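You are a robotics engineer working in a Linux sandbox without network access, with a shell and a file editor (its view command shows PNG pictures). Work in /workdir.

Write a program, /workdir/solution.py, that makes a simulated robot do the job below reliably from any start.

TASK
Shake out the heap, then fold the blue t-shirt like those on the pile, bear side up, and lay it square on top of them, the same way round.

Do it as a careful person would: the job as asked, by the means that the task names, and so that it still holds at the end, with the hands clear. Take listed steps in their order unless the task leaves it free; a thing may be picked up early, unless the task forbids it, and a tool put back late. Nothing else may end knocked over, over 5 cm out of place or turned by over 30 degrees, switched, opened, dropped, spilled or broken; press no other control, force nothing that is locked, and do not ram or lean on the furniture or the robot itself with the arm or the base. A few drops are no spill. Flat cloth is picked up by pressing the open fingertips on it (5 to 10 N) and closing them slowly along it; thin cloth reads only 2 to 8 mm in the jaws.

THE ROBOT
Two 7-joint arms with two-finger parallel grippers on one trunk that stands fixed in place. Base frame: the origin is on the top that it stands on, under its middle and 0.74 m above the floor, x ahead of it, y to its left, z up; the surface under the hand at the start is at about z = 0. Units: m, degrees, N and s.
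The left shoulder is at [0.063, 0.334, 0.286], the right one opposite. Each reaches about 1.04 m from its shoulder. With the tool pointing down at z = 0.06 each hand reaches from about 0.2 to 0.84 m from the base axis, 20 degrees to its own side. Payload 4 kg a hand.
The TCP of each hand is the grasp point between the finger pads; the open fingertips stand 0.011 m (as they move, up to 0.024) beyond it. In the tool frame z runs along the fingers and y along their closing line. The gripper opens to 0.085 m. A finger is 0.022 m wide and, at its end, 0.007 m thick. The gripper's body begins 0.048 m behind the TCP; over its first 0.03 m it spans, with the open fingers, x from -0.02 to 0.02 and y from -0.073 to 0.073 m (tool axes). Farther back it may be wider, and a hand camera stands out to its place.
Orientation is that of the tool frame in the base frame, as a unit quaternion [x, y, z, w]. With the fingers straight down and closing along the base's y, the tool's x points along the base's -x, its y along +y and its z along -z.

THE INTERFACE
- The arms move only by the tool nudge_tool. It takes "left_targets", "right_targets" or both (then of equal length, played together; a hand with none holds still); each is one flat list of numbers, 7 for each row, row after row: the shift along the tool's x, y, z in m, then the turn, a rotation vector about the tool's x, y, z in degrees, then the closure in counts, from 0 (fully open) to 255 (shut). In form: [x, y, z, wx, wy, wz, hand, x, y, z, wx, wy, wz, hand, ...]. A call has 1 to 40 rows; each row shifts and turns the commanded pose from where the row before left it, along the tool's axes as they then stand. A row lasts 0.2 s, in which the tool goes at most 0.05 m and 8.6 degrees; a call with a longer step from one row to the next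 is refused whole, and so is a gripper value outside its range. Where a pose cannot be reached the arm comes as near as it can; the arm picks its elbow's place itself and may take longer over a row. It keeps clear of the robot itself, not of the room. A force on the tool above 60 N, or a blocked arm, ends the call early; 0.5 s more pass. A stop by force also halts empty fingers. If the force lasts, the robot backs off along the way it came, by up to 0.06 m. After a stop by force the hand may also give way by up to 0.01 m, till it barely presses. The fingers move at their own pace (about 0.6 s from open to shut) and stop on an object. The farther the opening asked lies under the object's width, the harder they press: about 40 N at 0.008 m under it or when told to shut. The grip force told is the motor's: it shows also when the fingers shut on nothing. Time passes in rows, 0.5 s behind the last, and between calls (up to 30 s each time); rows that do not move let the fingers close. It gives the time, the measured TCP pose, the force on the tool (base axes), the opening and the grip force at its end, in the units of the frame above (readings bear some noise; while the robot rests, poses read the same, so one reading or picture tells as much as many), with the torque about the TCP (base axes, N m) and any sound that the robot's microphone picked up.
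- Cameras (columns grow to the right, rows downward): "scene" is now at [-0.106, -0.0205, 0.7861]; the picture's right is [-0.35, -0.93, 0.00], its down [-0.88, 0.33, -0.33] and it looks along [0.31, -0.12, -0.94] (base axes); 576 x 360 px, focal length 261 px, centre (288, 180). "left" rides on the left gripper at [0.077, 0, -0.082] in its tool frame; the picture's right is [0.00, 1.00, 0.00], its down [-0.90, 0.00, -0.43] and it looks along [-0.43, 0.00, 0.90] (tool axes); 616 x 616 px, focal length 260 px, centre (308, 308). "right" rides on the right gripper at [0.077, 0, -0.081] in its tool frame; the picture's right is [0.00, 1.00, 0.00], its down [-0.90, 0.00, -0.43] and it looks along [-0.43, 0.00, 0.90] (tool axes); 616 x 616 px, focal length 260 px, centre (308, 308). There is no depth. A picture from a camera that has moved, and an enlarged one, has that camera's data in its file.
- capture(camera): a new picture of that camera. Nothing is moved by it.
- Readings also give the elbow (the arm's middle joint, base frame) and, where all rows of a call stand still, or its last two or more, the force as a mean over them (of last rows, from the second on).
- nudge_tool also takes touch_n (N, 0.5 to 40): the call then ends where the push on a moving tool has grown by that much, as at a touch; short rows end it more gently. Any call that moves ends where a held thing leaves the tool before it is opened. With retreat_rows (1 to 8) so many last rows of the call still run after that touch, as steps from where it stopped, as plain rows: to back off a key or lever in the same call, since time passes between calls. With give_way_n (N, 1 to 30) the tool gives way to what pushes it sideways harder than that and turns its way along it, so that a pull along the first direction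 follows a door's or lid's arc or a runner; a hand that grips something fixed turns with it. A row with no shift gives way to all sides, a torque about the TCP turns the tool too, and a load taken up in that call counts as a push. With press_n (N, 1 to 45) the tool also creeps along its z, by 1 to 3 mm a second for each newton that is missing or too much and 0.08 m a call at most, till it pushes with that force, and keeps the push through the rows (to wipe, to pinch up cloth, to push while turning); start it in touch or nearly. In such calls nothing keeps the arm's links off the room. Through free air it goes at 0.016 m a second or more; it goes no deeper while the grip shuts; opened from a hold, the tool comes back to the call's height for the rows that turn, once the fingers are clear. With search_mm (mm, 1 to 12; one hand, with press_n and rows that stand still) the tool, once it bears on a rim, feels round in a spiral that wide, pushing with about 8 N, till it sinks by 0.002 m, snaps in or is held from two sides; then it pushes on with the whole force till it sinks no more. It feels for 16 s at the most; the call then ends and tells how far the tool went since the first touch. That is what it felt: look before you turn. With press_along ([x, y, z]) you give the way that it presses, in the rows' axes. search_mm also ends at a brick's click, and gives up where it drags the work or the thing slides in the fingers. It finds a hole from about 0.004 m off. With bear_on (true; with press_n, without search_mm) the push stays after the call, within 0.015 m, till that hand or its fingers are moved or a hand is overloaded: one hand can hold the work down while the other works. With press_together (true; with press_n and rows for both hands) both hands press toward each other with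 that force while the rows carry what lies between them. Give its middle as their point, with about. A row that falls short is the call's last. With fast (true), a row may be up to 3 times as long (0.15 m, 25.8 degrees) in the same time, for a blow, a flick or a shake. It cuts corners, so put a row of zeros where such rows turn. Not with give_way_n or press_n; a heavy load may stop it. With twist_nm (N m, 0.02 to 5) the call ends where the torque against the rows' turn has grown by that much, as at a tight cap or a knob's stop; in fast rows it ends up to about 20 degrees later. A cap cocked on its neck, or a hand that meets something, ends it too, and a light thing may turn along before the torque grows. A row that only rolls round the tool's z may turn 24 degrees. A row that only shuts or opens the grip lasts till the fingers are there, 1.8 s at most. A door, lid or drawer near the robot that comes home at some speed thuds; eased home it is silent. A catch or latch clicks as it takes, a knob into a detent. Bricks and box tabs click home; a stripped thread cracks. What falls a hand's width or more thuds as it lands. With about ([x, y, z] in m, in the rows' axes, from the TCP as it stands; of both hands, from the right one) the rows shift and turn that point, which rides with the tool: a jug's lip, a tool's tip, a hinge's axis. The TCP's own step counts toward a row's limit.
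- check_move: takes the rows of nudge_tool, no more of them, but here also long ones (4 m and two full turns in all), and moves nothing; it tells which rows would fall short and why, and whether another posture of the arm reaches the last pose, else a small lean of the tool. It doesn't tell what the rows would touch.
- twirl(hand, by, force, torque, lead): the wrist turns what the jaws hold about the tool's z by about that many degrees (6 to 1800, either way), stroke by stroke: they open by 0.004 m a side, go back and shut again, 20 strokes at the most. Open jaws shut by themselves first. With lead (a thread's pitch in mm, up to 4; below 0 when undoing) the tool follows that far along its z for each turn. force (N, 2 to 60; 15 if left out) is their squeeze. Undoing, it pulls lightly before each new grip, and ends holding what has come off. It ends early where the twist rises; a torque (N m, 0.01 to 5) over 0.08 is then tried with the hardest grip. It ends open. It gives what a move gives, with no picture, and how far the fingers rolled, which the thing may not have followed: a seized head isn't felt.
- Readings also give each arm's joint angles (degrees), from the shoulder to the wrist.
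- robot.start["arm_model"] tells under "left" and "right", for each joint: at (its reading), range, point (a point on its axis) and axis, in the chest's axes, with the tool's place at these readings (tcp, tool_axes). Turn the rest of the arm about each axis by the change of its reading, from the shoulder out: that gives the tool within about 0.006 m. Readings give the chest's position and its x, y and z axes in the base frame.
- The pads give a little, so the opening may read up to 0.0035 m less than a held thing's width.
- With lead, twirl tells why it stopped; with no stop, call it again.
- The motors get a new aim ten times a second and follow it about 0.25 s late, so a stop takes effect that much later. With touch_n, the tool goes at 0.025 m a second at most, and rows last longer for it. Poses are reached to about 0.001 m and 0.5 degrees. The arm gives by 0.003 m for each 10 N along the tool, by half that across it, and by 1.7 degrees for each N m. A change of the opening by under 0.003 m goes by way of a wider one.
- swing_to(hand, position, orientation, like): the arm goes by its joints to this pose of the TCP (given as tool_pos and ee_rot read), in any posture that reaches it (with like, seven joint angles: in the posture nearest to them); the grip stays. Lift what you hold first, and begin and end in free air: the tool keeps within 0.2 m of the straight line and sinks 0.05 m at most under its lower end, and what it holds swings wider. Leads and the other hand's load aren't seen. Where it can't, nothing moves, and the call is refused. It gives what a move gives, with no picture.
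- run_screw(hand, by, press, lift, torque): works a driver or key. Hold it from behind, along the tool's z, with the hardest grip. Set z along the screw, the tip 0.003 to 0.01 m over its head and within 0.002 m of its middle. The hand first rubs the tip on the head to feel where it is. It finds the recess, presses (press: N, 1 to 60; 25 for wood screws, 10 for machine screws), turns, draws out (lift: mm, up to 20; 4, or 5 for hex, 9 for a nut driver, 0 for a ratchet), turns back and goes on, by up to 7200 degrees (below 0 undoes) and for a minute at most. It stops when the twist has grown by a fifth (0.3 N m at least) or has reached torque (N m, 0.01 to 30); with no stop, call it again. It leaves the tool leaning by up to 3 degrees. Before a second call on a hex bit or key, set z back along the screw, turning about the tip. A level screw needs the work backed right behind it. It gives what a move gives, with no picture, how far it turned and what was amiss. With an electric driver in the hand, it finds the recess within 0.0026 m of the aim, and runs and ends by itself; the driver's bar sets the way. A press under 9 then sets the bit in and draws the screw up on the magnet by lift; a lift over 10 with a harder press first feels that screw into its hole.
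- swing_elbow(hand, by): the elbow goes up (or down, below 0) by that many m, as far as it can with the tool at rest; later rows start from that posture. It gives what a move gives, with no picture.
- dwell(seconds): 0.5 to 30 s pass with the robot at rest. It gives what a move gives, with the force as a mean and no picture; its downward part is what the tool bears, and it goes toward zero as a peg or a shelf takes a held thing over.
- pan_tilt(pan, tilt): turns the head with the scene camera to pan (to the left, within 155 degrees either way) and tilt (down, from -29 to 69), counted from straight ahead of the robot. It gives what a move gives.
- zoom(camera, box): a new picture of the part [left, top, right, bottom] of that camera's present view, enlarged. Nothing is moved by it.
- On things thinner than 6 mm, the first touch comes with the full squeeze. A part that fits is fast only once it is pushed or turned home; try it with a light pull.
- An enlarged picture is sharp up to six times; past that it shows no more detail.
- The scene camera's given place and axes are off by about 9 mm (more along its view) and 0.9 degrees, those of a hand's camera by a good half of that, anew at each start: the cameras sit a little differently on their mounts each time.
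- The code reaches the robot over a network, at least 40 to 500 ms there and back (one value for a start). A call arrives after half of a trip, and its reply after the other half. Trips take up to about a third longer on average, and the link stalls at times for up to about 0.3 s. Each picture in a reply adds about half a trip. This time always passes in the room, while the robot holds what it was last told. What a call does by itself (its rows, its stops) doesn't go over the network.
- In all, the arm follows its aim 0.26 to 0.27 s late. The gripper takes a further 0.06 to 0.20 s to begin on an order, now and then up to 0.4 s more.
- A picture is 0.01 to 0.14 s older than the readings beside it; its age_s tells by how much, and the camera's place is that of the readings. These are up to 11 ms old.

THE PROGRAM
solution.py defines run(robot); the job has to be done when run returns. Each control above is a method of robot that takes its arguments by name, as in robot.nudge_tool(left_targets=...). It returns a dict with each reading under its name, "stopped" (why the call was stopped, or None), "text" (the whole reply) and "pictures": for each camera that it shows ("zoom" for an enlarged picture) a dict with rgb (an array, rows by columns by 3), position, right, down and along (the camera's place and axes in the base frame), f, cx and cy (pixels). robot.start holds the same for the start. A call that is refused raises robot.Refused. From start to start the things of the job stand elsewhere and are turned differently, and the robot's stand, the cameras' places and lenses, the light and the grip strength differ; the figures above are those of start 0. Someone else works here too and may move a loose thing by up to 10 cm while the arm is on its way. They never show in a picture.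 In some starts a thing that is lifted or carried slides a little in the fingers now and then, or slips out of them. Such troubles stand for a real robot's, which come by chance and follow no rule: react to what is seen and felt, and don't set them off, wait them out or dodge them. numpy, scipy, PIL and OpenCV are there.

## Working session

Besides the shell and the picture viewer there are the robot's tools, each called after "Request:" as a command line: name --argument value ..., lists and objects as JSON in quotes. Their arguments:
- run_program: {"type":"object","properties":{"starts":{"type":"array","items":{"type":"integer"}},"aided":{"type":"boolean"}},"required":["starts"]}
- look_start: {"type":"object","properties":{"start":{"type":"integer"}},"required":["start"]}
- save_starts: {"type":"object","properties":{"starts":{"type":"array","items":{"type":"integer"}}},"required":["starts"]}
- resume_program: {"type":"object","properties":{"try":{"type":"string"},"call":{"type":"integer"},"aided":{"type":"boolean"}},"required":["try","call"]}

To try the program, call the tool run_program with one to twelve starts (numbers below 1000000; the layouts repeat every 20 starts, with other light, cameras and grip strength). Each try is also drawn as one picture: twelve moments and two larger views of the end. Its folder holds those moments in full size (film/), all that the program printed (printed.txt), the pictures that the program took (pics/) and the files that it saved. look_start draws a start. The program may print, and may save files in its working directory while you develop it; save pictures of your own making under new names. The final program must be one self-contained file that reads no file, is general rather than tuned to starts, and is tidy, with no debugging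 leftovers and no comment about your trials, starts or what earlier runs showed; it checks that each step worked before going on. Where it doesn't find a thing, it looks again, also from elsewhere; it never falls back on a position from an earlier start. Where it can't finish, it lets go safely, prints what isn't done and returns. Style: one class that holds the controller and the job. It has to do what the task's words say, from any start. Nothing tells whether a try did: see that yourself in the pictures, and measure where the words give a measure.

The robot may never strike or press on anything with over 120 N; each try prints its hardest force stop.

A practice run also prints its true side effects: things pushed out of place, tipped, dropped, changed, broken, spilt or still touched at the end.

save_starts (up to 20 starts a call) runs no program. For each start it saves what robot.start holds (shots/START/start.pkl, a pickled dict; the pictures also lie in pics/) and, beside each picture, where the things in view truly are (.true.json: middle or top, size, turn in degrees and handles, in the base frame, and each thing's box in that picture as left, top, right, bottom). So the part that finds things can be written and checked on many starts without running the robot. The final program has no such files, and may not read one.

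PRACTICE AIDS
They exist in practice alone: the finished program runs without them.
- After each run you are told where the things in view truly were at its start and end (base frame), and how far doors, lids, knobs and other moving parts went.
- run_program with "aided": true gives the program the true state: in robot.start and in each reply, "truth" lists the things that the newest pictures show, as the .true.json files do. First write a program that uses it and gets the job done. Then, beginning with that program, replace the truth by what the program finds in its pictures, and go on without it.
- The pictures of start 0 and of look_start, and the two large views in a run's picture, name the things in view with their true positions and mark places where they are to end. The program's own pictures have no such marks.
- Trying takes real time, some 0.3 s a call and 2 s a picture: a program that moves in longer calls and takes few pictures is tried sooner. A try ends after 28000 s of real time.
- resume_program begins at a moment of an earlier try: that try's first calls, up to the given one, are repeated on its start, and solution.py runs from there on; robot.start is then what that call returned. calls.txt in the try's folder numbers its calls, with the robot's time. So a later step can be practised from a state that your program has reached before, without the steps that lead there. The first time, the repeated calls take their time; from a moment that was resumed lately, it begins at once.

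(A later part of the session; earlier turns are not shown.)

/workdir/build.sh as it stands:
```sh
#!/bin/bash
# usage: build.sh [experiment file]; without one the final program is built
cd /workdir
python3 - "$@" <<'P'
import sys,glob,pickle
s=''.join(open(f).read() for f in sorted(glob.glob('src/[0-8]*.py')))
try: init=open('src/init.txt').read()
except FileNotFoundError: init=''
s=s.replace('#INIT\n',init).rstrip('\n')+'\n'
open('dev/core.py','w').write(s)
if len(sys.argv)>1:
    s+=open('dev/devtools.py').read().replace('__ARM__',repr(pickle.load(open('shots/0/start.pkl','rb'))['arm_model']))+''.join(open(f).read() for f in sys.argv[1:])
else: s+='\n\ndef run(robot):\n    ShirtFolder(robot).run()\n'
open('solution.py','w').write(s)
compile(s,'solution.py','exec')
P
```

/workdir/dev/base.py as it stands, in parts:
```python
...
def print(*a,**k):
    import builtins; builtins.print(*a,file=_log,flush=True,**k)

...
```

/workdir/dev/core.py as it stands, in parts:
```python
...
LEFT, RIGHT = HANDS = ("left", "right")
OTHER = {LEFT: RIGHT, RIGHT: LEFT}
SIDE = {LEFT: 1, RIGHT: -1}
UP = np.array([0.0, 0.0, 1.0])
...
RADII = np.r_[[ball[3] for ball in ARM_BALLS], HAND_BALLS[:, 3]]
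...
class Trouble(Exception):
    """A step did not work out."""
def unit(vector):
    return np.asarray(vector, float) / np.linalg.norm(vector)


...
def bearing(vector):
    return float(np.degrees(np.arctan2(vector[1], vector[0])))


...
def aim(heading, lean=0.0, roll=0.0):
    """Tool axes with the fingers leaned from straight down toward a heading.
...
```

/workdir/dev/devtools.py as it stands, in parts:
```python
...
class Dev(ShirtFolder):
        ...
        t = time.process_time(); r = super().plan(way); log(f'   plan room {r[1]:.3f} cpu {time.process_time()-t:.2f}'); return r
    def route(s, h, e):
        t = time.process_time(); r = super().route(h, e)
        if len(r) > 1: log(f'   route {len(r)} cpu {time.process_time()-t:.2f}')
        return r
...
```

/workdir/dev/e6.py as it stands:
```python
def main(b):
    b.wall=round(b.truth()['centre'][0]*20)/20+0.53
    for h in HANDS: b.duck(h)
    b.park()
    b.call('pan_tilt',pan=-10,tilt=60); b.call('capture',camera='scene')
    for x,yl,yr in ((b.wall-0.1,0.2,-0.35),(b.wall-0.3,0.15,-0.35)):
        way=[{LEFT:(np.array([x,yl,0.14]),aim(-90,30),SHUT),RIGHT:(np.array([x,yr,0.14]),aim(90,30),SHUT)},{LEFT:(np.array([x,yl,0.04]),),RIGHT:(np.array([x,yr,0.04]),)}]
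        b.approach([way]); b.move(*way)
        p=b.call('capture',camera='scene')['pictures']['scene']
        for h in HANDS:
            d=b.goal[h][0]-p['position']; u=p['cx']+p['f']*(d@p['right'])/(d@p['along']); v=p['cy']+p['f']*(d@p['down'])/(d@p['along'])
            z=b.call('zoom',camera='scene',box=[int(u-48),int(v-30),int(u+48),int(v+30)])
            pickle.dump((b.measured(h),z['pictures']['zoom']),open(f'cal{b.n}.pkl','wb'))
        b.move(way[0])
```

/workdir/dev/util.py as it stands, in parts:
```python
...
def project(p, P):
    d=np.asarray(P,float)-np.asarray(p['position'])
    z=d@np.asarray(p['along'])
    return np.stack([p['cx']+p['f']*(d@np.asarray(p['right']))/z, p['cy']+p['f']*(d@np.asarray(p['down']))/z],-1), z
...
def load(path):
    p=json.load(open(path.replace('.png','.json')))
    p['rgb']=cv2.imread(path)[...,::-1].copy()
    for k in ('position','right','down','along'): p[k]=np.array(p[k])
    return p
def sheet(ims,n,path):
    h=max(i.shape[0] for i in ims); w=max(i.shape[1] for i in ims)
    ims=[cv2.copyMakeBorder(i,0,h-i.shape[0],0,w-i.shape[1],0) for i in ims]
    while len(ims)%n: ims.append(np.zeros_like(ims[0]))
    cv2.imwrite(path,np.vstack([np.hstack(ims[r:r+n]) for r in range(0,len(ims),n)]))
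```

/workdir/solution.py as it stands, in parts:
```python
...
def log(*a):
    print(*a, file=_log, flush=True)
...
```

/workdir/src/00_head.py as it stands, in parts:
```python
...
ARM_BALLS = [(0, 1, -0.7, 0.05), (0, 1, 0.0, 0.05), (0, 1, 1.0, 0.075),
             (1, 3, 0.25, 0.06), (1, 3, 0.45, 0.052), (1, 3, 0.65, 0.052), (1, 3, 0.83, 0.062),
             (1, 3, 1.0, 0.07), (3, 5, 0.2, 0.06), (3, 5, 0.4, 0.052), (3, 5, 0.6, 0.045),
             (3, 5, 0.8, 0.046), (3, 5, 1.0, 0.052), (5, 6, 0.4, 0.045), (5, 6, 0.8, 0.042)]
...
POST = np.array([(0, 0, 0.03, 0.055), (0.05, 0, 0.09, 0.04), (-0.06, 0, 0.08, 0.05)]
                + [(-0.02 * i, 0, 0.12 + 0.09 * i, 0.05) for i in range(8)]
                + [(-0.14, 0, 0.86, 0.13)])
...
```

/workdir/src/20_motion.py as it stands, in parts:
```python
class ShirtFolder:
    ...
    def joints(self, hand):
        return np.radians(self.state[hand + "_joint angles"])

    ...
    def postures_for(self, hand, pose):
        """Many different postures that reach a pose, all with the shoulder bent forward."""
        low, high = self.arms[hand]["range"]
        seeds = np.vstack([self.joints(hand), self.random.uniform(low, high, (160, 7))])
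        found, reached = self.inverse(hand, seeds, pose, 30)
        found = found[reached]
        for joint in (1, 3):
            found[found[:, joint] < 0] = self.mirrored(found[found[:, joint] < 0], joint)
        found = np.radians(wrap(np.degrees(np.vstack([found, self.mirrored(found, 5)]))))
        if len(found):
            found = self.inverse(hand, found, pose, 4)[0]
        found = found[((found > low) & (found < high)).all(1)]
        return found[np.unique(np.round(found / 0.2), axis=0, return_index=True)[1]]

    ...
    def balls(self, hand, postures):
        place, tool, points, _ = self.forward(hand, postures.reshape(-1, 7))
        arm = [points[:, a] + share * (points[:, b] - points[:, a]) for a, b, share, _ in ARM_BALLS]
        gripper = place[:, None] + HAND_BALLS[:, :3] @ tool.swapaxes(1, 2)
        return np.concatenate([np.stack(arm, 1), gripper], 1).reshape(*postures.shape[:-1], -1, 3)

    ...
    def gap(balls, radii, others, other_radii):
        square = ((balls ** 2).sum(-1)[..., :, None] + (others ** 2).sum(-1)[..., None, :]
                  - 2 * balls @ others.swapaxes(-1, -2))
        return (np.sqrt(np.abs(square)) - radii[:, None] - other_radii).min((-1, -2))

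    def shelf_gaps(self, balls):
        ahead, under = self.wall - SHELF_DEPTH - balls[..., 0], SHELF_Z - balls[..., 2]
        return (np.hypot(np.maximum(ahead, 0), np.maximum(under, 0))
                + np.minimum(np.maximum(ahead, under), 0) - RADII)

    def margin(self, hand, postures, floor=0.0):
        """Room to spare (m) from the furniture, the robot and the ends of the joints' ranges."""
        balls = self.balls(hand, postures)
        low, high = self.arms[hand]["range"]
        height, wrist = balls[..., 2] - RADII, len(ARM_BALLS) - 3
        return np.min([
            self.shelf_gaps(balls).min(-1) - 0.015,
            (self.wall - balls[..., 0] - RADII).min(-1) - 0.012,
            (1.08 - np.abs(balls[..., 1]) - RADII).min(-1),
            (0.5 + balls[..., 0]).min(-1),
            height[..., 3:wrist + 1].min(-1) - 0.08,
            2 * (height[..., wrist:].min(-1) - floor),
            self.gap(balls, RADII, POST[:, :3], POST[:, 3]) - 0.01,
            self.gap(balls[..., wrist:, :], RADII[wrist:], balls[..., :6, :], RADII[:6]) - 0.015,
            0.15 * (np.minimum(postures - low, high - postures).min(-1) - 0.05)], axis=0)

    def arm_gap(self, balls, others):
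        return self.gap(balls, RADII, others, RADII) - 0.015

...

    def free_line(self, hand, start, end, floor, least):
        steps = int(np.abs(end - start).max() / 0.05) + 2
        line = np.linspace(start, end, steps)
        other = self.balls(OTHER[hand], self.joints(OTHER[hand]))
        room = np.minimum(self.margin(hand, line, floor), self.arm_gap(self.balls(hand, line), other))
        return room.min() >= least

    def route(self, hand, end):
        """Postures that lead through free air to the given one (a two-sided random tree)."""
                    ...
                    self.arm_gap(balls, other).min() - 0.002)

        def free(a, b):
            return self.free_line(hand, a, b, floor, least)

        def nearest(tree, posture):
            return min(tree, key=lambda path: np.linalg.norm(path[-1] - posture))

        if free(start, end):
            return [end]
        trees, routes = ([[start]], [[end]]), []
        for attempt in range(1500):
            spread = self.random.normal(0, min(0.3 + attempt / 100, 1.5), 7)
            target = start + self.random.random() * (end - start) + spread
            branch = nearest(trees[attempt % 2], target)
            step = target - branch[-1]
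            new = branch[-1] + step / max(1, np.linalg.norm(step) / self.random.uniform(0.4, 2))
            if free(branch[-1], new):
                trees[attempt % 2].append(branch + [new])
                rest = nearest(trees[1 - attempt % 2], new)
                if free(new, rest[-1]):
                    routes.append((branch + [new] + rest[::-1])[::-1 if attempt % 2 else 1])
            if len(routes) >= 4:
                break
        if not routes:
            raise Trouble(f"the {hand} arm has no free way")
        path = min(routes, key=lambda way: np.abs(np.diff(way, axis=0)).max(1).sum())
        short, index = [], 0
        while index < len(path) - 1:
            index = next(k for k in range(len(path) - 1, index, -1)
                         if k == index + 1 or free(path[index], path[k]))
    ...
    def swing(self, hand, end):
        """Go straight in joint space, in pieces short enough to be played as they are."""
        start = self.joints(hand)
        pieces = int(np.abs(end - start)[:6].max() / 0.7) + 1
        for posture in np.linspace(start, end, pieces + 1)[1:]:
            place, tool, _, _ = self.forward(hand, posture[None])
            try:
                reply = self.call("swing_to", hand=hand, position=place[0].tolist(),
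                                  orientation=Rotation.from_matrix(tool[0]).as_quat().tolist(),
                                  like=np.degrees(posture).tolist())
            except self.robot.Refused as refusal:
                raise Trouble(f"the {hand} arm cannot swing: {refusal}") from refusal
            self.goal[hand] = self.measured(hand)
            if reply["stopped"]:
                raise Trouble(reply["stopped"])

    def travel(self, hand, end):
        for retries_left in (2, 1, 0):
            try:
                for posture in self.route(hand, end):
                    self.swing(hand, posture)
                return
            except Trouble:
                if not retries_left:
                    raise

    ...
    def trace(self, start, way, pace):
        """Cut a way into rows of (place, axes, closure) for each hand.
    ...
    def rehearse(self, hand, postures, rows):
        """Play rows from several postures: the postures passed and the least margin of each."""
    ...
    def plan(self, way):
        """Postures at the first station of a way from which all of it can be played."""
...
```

View /workdir/pics/a.png

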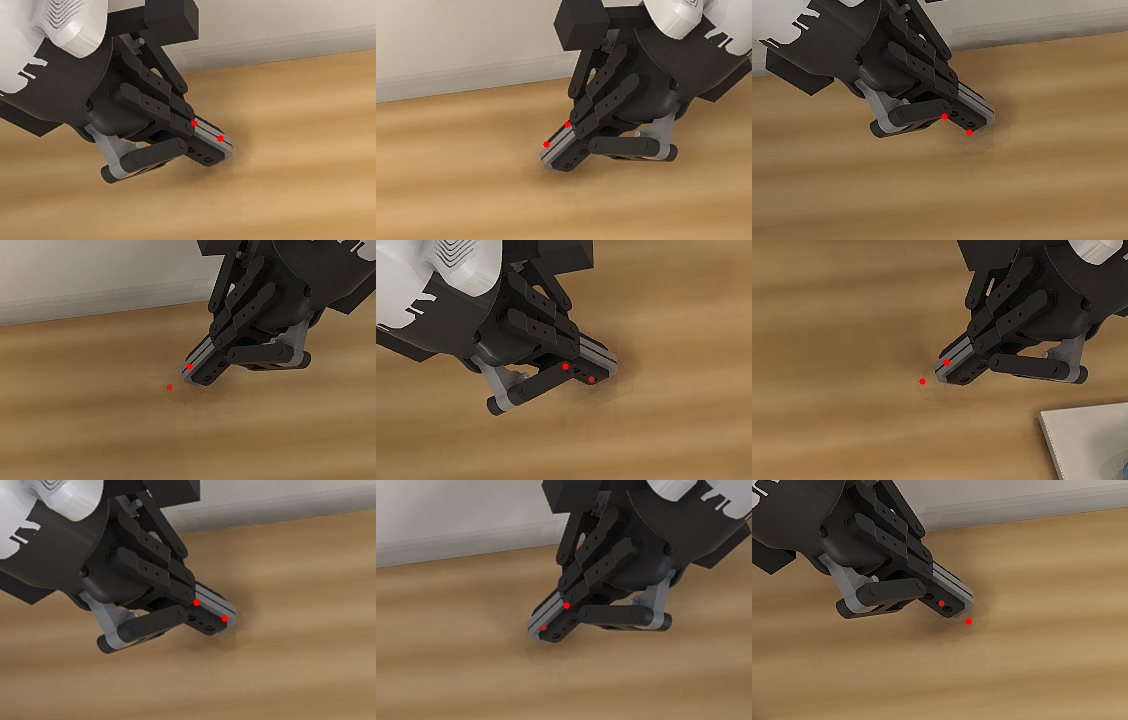

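```bash
cd /workdir/dev; cat > t.py <<'E'
from util import *
np.set_printoptions(precision=2,suppress=True,linewidth=200)
def ch(p,P):
    uv,_=project(p,np.array(P)); uv=uv.astype(int); ok=(uv[:,0]>=0)&(uv[:,0]<576)&(uv[:,1]>=0)&(uv[:,1]<360); uv=uv[ok]
    c=np.log(cv2.GaussianBlur(p['rgb'],(0,0),0.7)[uv[:,1],uv[:,0]].astype(float)+5)
    return c[:,2]-c[:,0], c[:,0]-c[:,1], c[:,1]-c[:,2]
rng=np.random.default_rng(0)
for i in range(20):
    p=load(f'../shots/{i}/pics/000_scene.png'); T=json.load(open(f'../shots/{i}/pics/000_scene.true.json'))['things']; t=T[0]['centre']
    w=round(t[0]*20)/20+0.53
    a=ch(p,np.array(t)+[0,0,0.04]+rng.uniform(-.04,.04,(300,3))*[1,1,0]); wd=ch(p,rng.uniform([w-.28,-.25,0],[w-.1,.2,0],(600,3))); wl=ch(p,rng.uniform([w,.15,0.03],[w,.3,0.1],(300,3)))
    s=f"{i} shirt {np.percentile(a[0],[10,50,90])} wood {np.percentile(wd[0],[2,50,98])} wall {np.percentile(wl[0],[10,50,90]) if len(wl[0]) else ''} woodRG {np.percentile(wd[1],[2,50,98])} {np.percentile(wd[1]-0.6*wd[2],[2,50,98])}"
    if len(T)>1:
        b=ch(p,np.array(T[1]['centre'])+[-.02,0,0.011]+rng.uniform(-.015,.015,(100,3))*[1,1,0]); s+=f" bear {np.median(b[0]):.2f} {np.median(b[1]):.2f} {np.median(b[1]-0.6*b[2]):.2f}"
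    print(s)
E
python3 t.py
```

```text
0 shirt [0.16 0.22 0.34] wood [-0.93 -0.84 -0.73] wall [-0.44 -0.41 -0.07] woodRG [0.3  0.36 0.39] [0.03 0.06 0.1 ] bear -0.86 0.42 0.16
1 shirt [0.34 0.36 0.38] wood [-0.72 -0.63 -0.55] wall [-0.15 -0.15 -0.14] woodRG [0.21 0.24 0.28] [-0.01  0.01  0.02] bear -0.68 0.34 0.14
2 shirt [0.28 0.39 0.42] wood [-0.72 -0.65 -0.57] wall [-0.16 -0.15 -0.15] woodRG [0.22 0.25 0.28] [-0.01  0.01  0.03] bear -0.17 0.08 0.04
3 shirt [0.37 0.41 0.43] wood [-0.68 -0.6  -0.52] wall [-0.12 -0.12 -0.11] woodRG [0.19 0.21 0.24] [-0.04 -0.02 -0.  ] bear -0.10 0.05 0.02
4 shirt [0.37 0.39 0.41] wood [-0.7  -0.61 -0.52] wall [-0.14 -0.13 -0.13] woodRG [0.2  0.22 0.26] [-0.03 -0.01  0.01]
5 shirt [0.33 0.37 0.41] wood [-0.75 -0.66 -0.59] wall [-0.17 -0.15 -0.15] woodRG [0.21 0.24 0.28] [-0.02 -0.01  0.01]
6 shirt [0.14 0.3  0.33] wood [-0.81 -0.73 -0.65] wall [-0.26 -0.25 -0.25] woodRG [0.23 0.27 0.29] [-0.03 -0.01  0.  ] bear -0.19 0.08 0.02
7 shirt [0.09 0.31 0.32] wood [-0.79 -0.12 -0.09] wall [-0.24 -0.22 -0.22] woodRG [0.03 0.05 0.3 ] [-0.01  0.    0.03] bear -0.74 0.35 0.11
8 shirt [0.38 0.4  0.47] wood [-0.7  -0.62 -0.55] wall [-0.13 -0.12 -0.12] woodRG [0.2  0.23 0.27] [-0.02 -0.    0.02] bear -0.64 0.33 0.13
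9 shirt [0.32 0.34 0.39] wood [-0.78 -0.7  -0.62] wall [-0.2  -0.19 -0.19] woodRG [0.23 0.26 0.3 ] [-0.01  0.    0.02] bear -0.72 0.36 0.13
10 shirt [0.46 0.49 0.53] wood [-0.62 -0.54 -0.47] wall [-0.06 -0.06 -0.05] woodRG [0.17 0.2  0.24] [-0.03 -0.01  0.01] bear -0.55 0.29 0.12
11 shirt [0.37 0.38 0.43] wood [-0.73 -0.64 -0.56] wall [-0.15 -0.14 -0.14] woodRG [0.2  0.22 0.26] [-0.05 -0.03 -0.01] bear -0.67 0.33 0.12
12 shirt [0.32 0.35 0.37] wood [-0.73 -0.64 -0.57] wall [-0.17 -0.15 -0.14] woodRG [0.21 0.23 0.26] [-0.03 -0.01  0.  ]
13 shirt [0.38 0.41 0.43] wood [-0.68 -0.6  -0.52] wall [-0.11 -0.1  -0.1 ] woodRG [0.19 0.22 0.26] [-0.02 -0.01  0.01] bear -0.63 0.31 0.12
14 shirt [0.31 0.33 0.39] wood [-0.79 -0.7  -0.63] wall [-0.14 -0.13 -0.12] woodRG [0.24 0.27 0.3 ] [-0.01  0.01  0.03] bear -0.11 0.05 0.02
15 shirt [0.18 0.41 0.42] wood [-0.69 -0.6  -0.53] wall [-0.14 -0.12 -0.12] woodRG [0.21 0.24 0.28] [0.01 0.03 0.05] bear -0.65 0.34 0.16
16 shirt [0.45 0.5  0.52] wood [-0.59 -0.51 -0.44] wall [-0.04 -0.03 -0.02] woodRG [0.16 0.19 0.22] [-0.03 -0.01  0.01] bear -0.55 0.29 0.13
17 shirt [0.46 0.5  0.54] wood [-0.61 -0.55 -0.48] wall [-0.06 -0.05 -0.05] woodRG [0.18 0.21 0.24] [-0.    0.01  0.03] bear -0.57 0.30 0.13
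18 shirt [0.53 0.55 0.58] wood [-0.55 -0.47 -0.39] wall [0.01 0.01 0.01] woodRG [0.16 0.19 0.23] [0.01 0.02 0.04] bear -0.50 0.28 0.14
19 shirt [0.45 0.47 0.54] wood [-0.63 -0.55 -0.47] wall [-0.08 -0.07 -0.06] woodRG [0.18 0.21 0.25] [-0.01  0.01  0.03]
```

```bash
cd /workdir/dev; python3 -c "
from util import *
import glob
ims=[]
for s in (3,7,14):
    fs=sorted(glob.glob(f'../runs/009_start{s}/pics/*scene.png'))
    ims+=[cv2.imread(f) for f in fs[1:3]]
sheet(ims,2,'../pics/a.png')
"
```

```text
(no output)
```

View /workdir/pics/a.png

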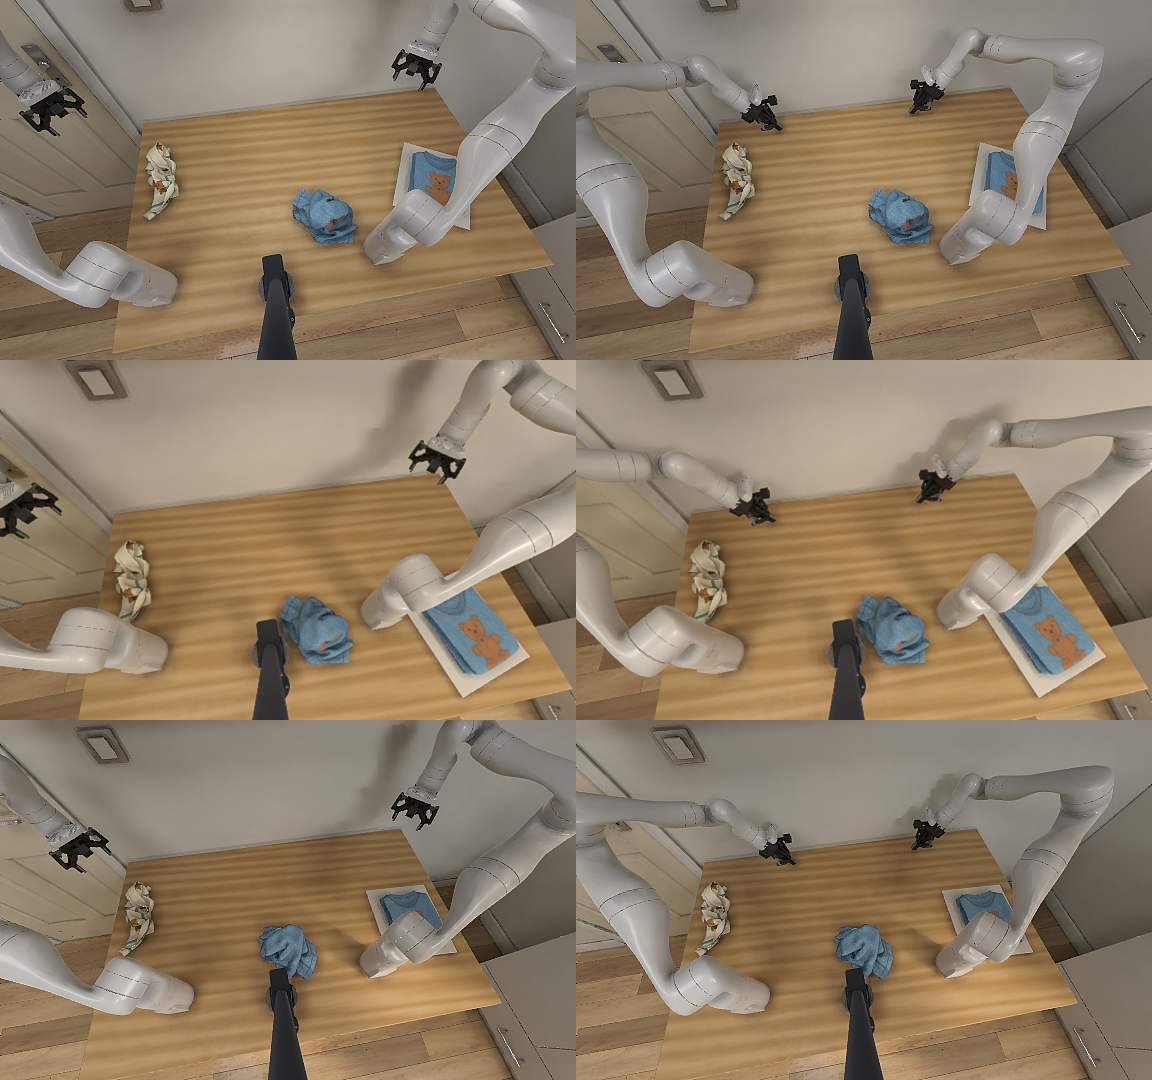

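```bash
cd /workdir; python3 - <<'E'
s=open('src/20_motion.py').read()
s=s.replace('''    def margin(self, hand, postures, floor=0.0):
        """Room to spare (m) from the furniture, the robot and the ends of the joints' ranges."""''','''    def margin(self, hand, postures, floor=0.0, berth=0.0):
        """Room to spare (m) from the furniture, the robot and the ends of the joints' ranges.

        The hand is to stay above floor, and berth is added to the room kept from the robot.
        """''')
s=s.replace("POST[:, 3]) - 0.01,","POST[:, 3]) - 0.01 - 2 * berth,")
s=s.replace("""            self.gap(balls[..., wrist:, :], RADII[wrist:], balls[..., :6, :], RADII[:6]) - 0.015,
""","""            self.gap(balls[..., wrist:, :], RADII[wrist:], balls[..., :6, :], RADII[:6])
            - 0.015 - berth,
""")
a=s.index("    def free_line"); b=s.index("        def nearest(tree")
s=s[:a]+'''    def route(self, hand, end, wanted):
        """Postures that lead through free air to the given one (a two-sided random tree).

        The way keeps the wanted margin, except close to an end that has less itself.
        """
        start = self.joints(hand)
        ends = np.array([start, end])
        other = self.balls(OTHER[hand], self.joints(OTHER[hand]))

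        def room(postures):
            return np.minimum(self.margin(hand, postures, floor=0.10, berth=wanted),
                              self.arm_gap(self.balls(hand, postures), other))

        def free(a, b):
            line = np.linspace(a, b, int(np.abs(b - a).max() / 0.05) + 2)
            asked = at_ends + 0.03 * np.abs(line[:, None] - ends).max(2)
            return (room(line) >= np.minimum(asked.min(1), wanted)).all()

'''+s[b:]
s=s.replace('''        if free(start, end):
            return [end]''','''        at_ends = room(ends) - 0.008
        if free(start, end):
            return [end]''')
s=s.replace("range(1500)","range(2500)").replace("len(routes) >= 4","len(routes) >= 6")
s=s.replace('''                raise Trouble(reply["stopped"])

    def travel''','''                raise Trouble(reply["stopped"])
            if np.abs(self.balls(hand, self.joints(hand)) - self.balls(hand, posture)).max() > 0.025:
                raise Trouble(f"the {hand} arm took another posture")

    def travel''')
s=s.replace('''        for retries_left in (2, 1, 0):
            try:
                for posture in self.route(hand, end):
                    self.swing(hand, posture)
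                return
            except Trouble:
                if not retries_left:
                    raise''','''        for wanted in (0.025, 0.025, 0.025, 0.015, 0.015, 0.005):
            try:
                for posture in self.route(hand, end, wanted):
                    self.swing(hand, posture)
                return
            except Trouble as trouble:
                failure = trouble
        raise failure''')
s=s.replace("/ 0.7) + 1","/ 0.6) + 1")
s+='''    def easy(self, hand, place, heading, partner=None, level=False):
        """A pose at a place, leaned no more than the wrist needs to have room.

        The camera is toward the heading; level keeps both fingertips at one height, and
        partner is where the other hand is meanwhile.
        """
        toward = np.radians(heading + np.arange(0, 360, 180 if level else 7.5))[:, None]
        lean = np.radians(np.arange(0, 42 if level or place[2] < 0.06 else 92, 2.5))
        turns = Rotation.from_rotvec(np.stack(np.broadcast_arrays(
            lean * np.sin(toward), -lean * np.cos(toward), 0), -1).reshape(-1, 3))
        wrist = place + 0.31 * turns.apply(UP)
        stretch = np.linalg.norm(wrist - self.arms[hand]["points"][1], axis=1)
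        lacks = [0.32 - stretch, stretch - 0.66, wrist[:, 2] - 0.535, 0.2 - wrist[:, 0],
                 wrist[:, 0] - self.wall + 0.11,
                 0.2 - np.linalg.norm((wrist - self.arms[hand]["points"][1])[:, :2], axis=1)]
        if partner is not None:
            away = unit((place - partner)[:2])
            lacks.append(0.16 - (wrist - (place + partner) / 2)[:, :2] @ away)
        cost = (np.maximum(lacks, 0) ** 2).sum(0) + 0.0006 * turns.magnitude() ** 2
        return place, turns[int(cost.argmin())].as_matrix() @ aim(heading)

    def station(self, places, headings, level=False):
        return {hand: self.easy(hand, place, headings[hand], places.get(OTHER[hand]), level)
                for hand, place in places.items()}

'''
open('src/20_motion.py','w').write(s)
s=open('dev/devtools.py').read()
s=s.replace("def route(s, h, e):","def route(s, h, e, w):").replace("super().route(h, e)","super().route(h, e, w)")
open('dev/devtools.py','w').write(s)
E
./build.sh dev/e6.py; cd dev; cat > fake.py <<'E'
import pickle, numpy as np
from core import *
np.set_printoptions(precision=3,suppress=True,linewidth=200)
class Fake:
    class Refused(Exception): pass
    def __init__(s,i=13): s.start=pickle.load(open(f'/workdir/shots/{i}/start.pkl','rb'))
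def make(wall=0.58,cls=ShirtFolder):
    b=cls(Fake()); b.wall=wall
    for h in HANDS: b.state[h+'_joint angles']=[-78,63,-100,100,62,94,110]
    return b
def lean(R): return np.degrees(np.arccos(-R[2,2])).round(), round(bearing(R[:,2]))
E
cat > t.py <<'E'
from fake import *
for wall in (0.58,0.73):
  b=make(wall)
  for d,L in ((0.28,0.40),(0.46,0.34),(0.18,0.42)):
    for x0,x1 in ((wall-0.055,wall-0.055-L),(wall-0.05-L,wall-0.05)):
      for cam in (1,-1):
        hd={LEFT:-90*cam,RIGHT:90*cam}; out=[]
        for yc in (0,-0.05):
            def st(x,z,level=False): return b.station({h:np.array([x,yc+SIDE[h]*d/2,z]) for h in HANDS},hd,level)
            way=[st(0.35,0.13,True),st(0.35,0.03,True),st(0.35,0.2),st(0.35,L),st(x0,L)]+[st(x0+(x1-x0)*t,L+(0.035-L)*t) for t in (0.25,0.5,0.75,1)]
            out.append(round(b.plan(way)[1],3))
        print(wall,d,round(x0,2),round(x1,2),cam,out,[lean(s[LEFT][1]) for s in way[3::2]] if cam==1 else '')
E
python3 t.py | sed 's/np.float64//g'
```

```text
0.58 0.28 0.52 0.12 1 [(-0.016), (-0.015)] [((65.0), -105), ((43.0), -53), ((5.0), -128)]
0.58 0.28 0.52 0.12 -1 [(0.001), (0.001)] 
0.58 0.28 0.13 0.53 1 [(-0.006), (-0.006)] [((65.0), -105), ((43.0), -173), ((5.0), -82)]
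0.58 0.28 0.13 0.53 -1 [(-0.006), (-0.006)] 
0.58 0.46 0.52 0.18 1 [(-0.025), (-0.025)] [((50.0), -90), ((28.0), -82), ((8.0), 165)]
0.58 0.46 0.52 0.18 -1 [(-0.001), (-0.001)] 
0.58 0.46 0.19 0.53 1 [(-0.025), (-0.025)] [((50.0), -90), ((28.0), 172), ((0.0), 0)]
0.58 0.46 0.19 0.53 -1 [(-0.006), (-0.006)] 
0.58 0.18 0.52 0.1 1 [(-0.039), (-0.039)] [((68.0), -82), ((47.0), -82), ((15.0), -120)]
0.58 0.18 0.52 0.1 -1 [(0.001), (0.001)] 
0.58 0.18 0.11 0.53 1 [(-0.016), (-0.016)] [((68.0), -82), ((47.0), -112), ((12.0), -90)]
0.58 0.18 0.11 0.53 -1 [(-0.027), (-0.026)] 
0.73 0.28 0.67 0.27 1 [(0.001), (0.001)] [((65.0), -105), ((43.0), -53), ((5.0), -82)]
0.73 0.28 0.67 0.27 -1 [(0.001), (0.001)] 
0.73 0.28 0.28 0.68 1 [(-0.006), (-0.006)] [((65.0), -105), ((43.0), -53), ((5.0), -82)]
0.73 0.28 0.28 0.68 -1 [(-0.006), (-0.006)] 
0.73 0.46 0.67 0.33 1 [(-0.009), (-0.009)] [((50.0), -90), ((28.0), -82), ((0.0), 0)]
0.73 0.46 0.67 0.33 -1 [(-0.039), (-0.04)] 
0.73 0.46 0.34 0.68 1 [(-0.006), (-0.006)] [((50.0), -90), ((28.0), -82), ((0.0), 0)]
0.73 0.46 0.34 0.68 -1 [(-0.026), (-0.026)] 
0.73 0.18 0.67 0.25 1 [(-0.064), (-0.064)] [((68.0), -82), ((47.0), -82), ((12.0), -90)]
0.73 0.18 0.67 0.25 -1 [(-0.051), (-0.051)] 
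0.73 0.18 0.26 0.68 1 [(-0.016), (-0.016)] [((68.0), -82), ((47.0), -82), ((12.0), -90)]
0.73 0.18 0.26 0.68 -1 [(-0.007), (-0.007)] 
```

```bash
cd /workdir/dev; cat >> fake.py <<'E'
def why(b,way):
    post,room=b.plan(way)
    if post is None: return 'none'
    if room>0.005: return '%.3f'%room
    rows=b.trace(way[0],way,0.045); out=[]; B={}
    for h in rows:
        P,r=b.rehearse(h,post[h][None],rows[h]); P=P[:,0]; balls=B[h]=b.balls(h,P); low,high=b.arms[h]['range']; w=len(ARM_BALLS)-3; hg=balls[...,2]-RADII
        terms=dict(shelf=b.shelf_gaps(balls)-0.015,wall=b.wall-balls[...,0]-RADII-0.012,low=hg[:,3:w+1]-0.08,floor=2*hg[:,w:],post=b.gap(balls,RADII,POST[:,:3],POST[:,3])[:,None]-0.01,own=b.gap(balls[:,w:],RADII[w:],balls[:,:6],RADII[:6])[:,None]-0.015,joint=0.15*(np.minimum(P-low,high-P)-0.05))
        if r[0]==-1: out.append(h[0]+':unsound')
        for k,v in terms.items():
            if v.min()<0.005:
                i,j=np.unravel_index(v.argmin(),v.shape); out.append(f'{h[0]}:{k}{j}@{i}/{len(P)}={v.min():.3f}')
    if len(B)==2:
        g=b.arm_gap(B[LEFT],B[RIGHT])
        if g.min()<0.005: out.append(f'arms@{g.argmin()}={g.min():.3f}')
    return '%.3f '%room+' '.join(out)
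E
sed -i 's/round(b.plan(way)\[1\],3)/why(b,way)/; s/for yc in (0,-0.05)/for yc in (0,)/; s/,\[lean.*$/)/; s/wall-0.055/wall-0.075/g; s/wall-0.05\b/wall-0.075/g' t.py; python3 t.py
```

```text
0.58 0.28 0.51 0.1 1 ['-0.015 r:shelf7@30/50=-0.015']
0.58 0.28 0.51 0.1 -1 ['0.014']
0.58 0.28 0.1 0.51 1 ['0.005 l:shelf12@20/44=0.005']
0.58 0.28 0.1 0.51 -1 ['0.005 l:shelf12@21/44=0.005']
0.58 0.46 0.51 0.16 1 ['-0.025 l:shelf7@8/45=-0.001 r:shelf12@20/45=-0.025']
0.58 0.46 0.51 0.16 -1 ['0.013']
0.58 0.46 0.16 0.51 1 ['-0.025 l:shelf12@20/39=-0.025']
0.58 0.46 0.16 0.51 -1 ['0.003 l:shelf12@19/37=0.003 l:joint4@23/37=0.004 r:shelf7@30/37=0.003']
0.58 0.18 0.51 0.09 1 ['-0.039 l:shelf7@42/51=-0.037 r:shelf12@21/51=-0.039 arms@50=-0.014']
0.58 0.18 0.51 0.09 -1 ['0.005']
0.58 0.18 0.09 0.51 1 ['-0.016 l:shelf12@20/45=-0.016 r:shelf7@36/45=-0.000 arms@1=-0.003']
0.58 0.18 0.09 0.51 -1 ['-0.026 l:shelf12@20/46=-0.026 l:joint6@45/46=-0.026 r:shelf12@21/46=0.004']
0.73 0.28 0.66 0.26 1 ['0.014']
0.73 0.28 0.66 0.26 -1 ['0.014']
0.73 0.28 0.26 0.66 1 ['0.009']
0.73 0.28 0.26 0.66 -1 ['0.009']
0.73 0.46 0.66 0.32 1 ['-0.006 r:shelf12@30/45=-0.006']
0.73 0.46 0.66 0.32 -1 ['-0.039 l:shelf12@21/41=-0.039 l:joint5@15/41=-0.031']
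0.73 0.46 0.32 0.66 1 ['0.014']
0.73 0.46 0.32 0.66 -1 ['-0.027 l:shelf10@13/34=-0.001 l:joint5@15/34=-0.027']
0.73 0.18 0.66 0.24 1 ['-0.061 r:shelf12@22/54=-0.061 arms@45=-0.003']
0.73 0.18 0.66 0.24 -1 ['-0.050 l:shelf12@22/51=-0.026 r:shelf12@22/51=-0.050 r:joint5@16/51=-0.033']
0.73 0.18 0.24 0.66 1 ['-0.015 l:shelf12@21/49=-0.015 arms@0=-0.003']
0.73 0.18 0.24 0.66 -1 ['0.009']
```

```bash
cd /workdir; python3 - <<'E'
s=open('src/20_motion.py').read()
s=s.replace("""        cost = (np.maximum(lacks, 0) ** 2).sum(0) + 0.0006 * turns.magnitude() ** 2
""","""        cost = ((np.maximum(lacks, 0) ** 2).sum(0) + 0.0006 * turns.magnitude() ** 2
                + 0.03 * place[2] * ((wrist[:, :2] - [0.4, 0.6 * SIDE[hand]]) ** 2).sum(1))
""")
s=s.replace("(160, 7)","(250, 7)").replace("np.round(found / 0.2)","np.round(found / 0.25)")
open('src/20_motion.py','w').write(s)
E
./build.sh dev/e6.py; cd dev; time python3 t.py
```

```text
0.58 0.28 0.51 0.1 1 ['0.021']
0.58 0.28 0.51 0.1 -1 ['0.021']
0.58 0.28 0.1 0.51 1 ['0.013']
0.58 0.28 0.1 0.51 -1 ['0.013']
0.58 0.46 0.51 0.16 1 ['0.019']
0.58 0.46 0.51 0.16 -1 ['0.019']
0.58 0.46 0.16 0.51 1 ['0.013']
0.58 0.46 0.16 0.51 -1 ['0.013']
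0.58 0.18 0.51 0.09 1 ['-0.014 arms@33=-0.014']
0.58 0.18 0.51 0.09 -1 ['0.018']
0.58 0.18 0.09 0.51 1 ['-0.002 arms@35=-0.002']
0.58 0.18 0.09 0.51 -1 ['0.014']
0.73 0.28 0.66 0.26 1 ['0.029']
0.73 0.28 0.66 0.26 -1 ['0.031']
0.73 0.28 0.26 0.66 1 ['0.014']
0.73 0.28 0.26 0.66 -1 ['0.014']
0.73 0.46 0.66 0.32 1 ['0.027']
0.73 0.46 0.66 0.32 -1 ['0.027']
0.73 0.46 0.32 0.66 1 ['0.015']
0.73 0.46 0.32 0.66 -1 ['0.015']
0.73 0.18 0.66 0.24 1 ['0.000 arms@36=0.000']
0.73 0.18 0.66 0.24 -1 ['0.026']
0.73 0.18 0.24 0.66 1 ['-0.002 arms@32=-0.002']
0.73 0.18 0.24 0.66 -1 ['0.014']
real	0m5.965s
user	0m5.839s
sys	0m0.190s
```

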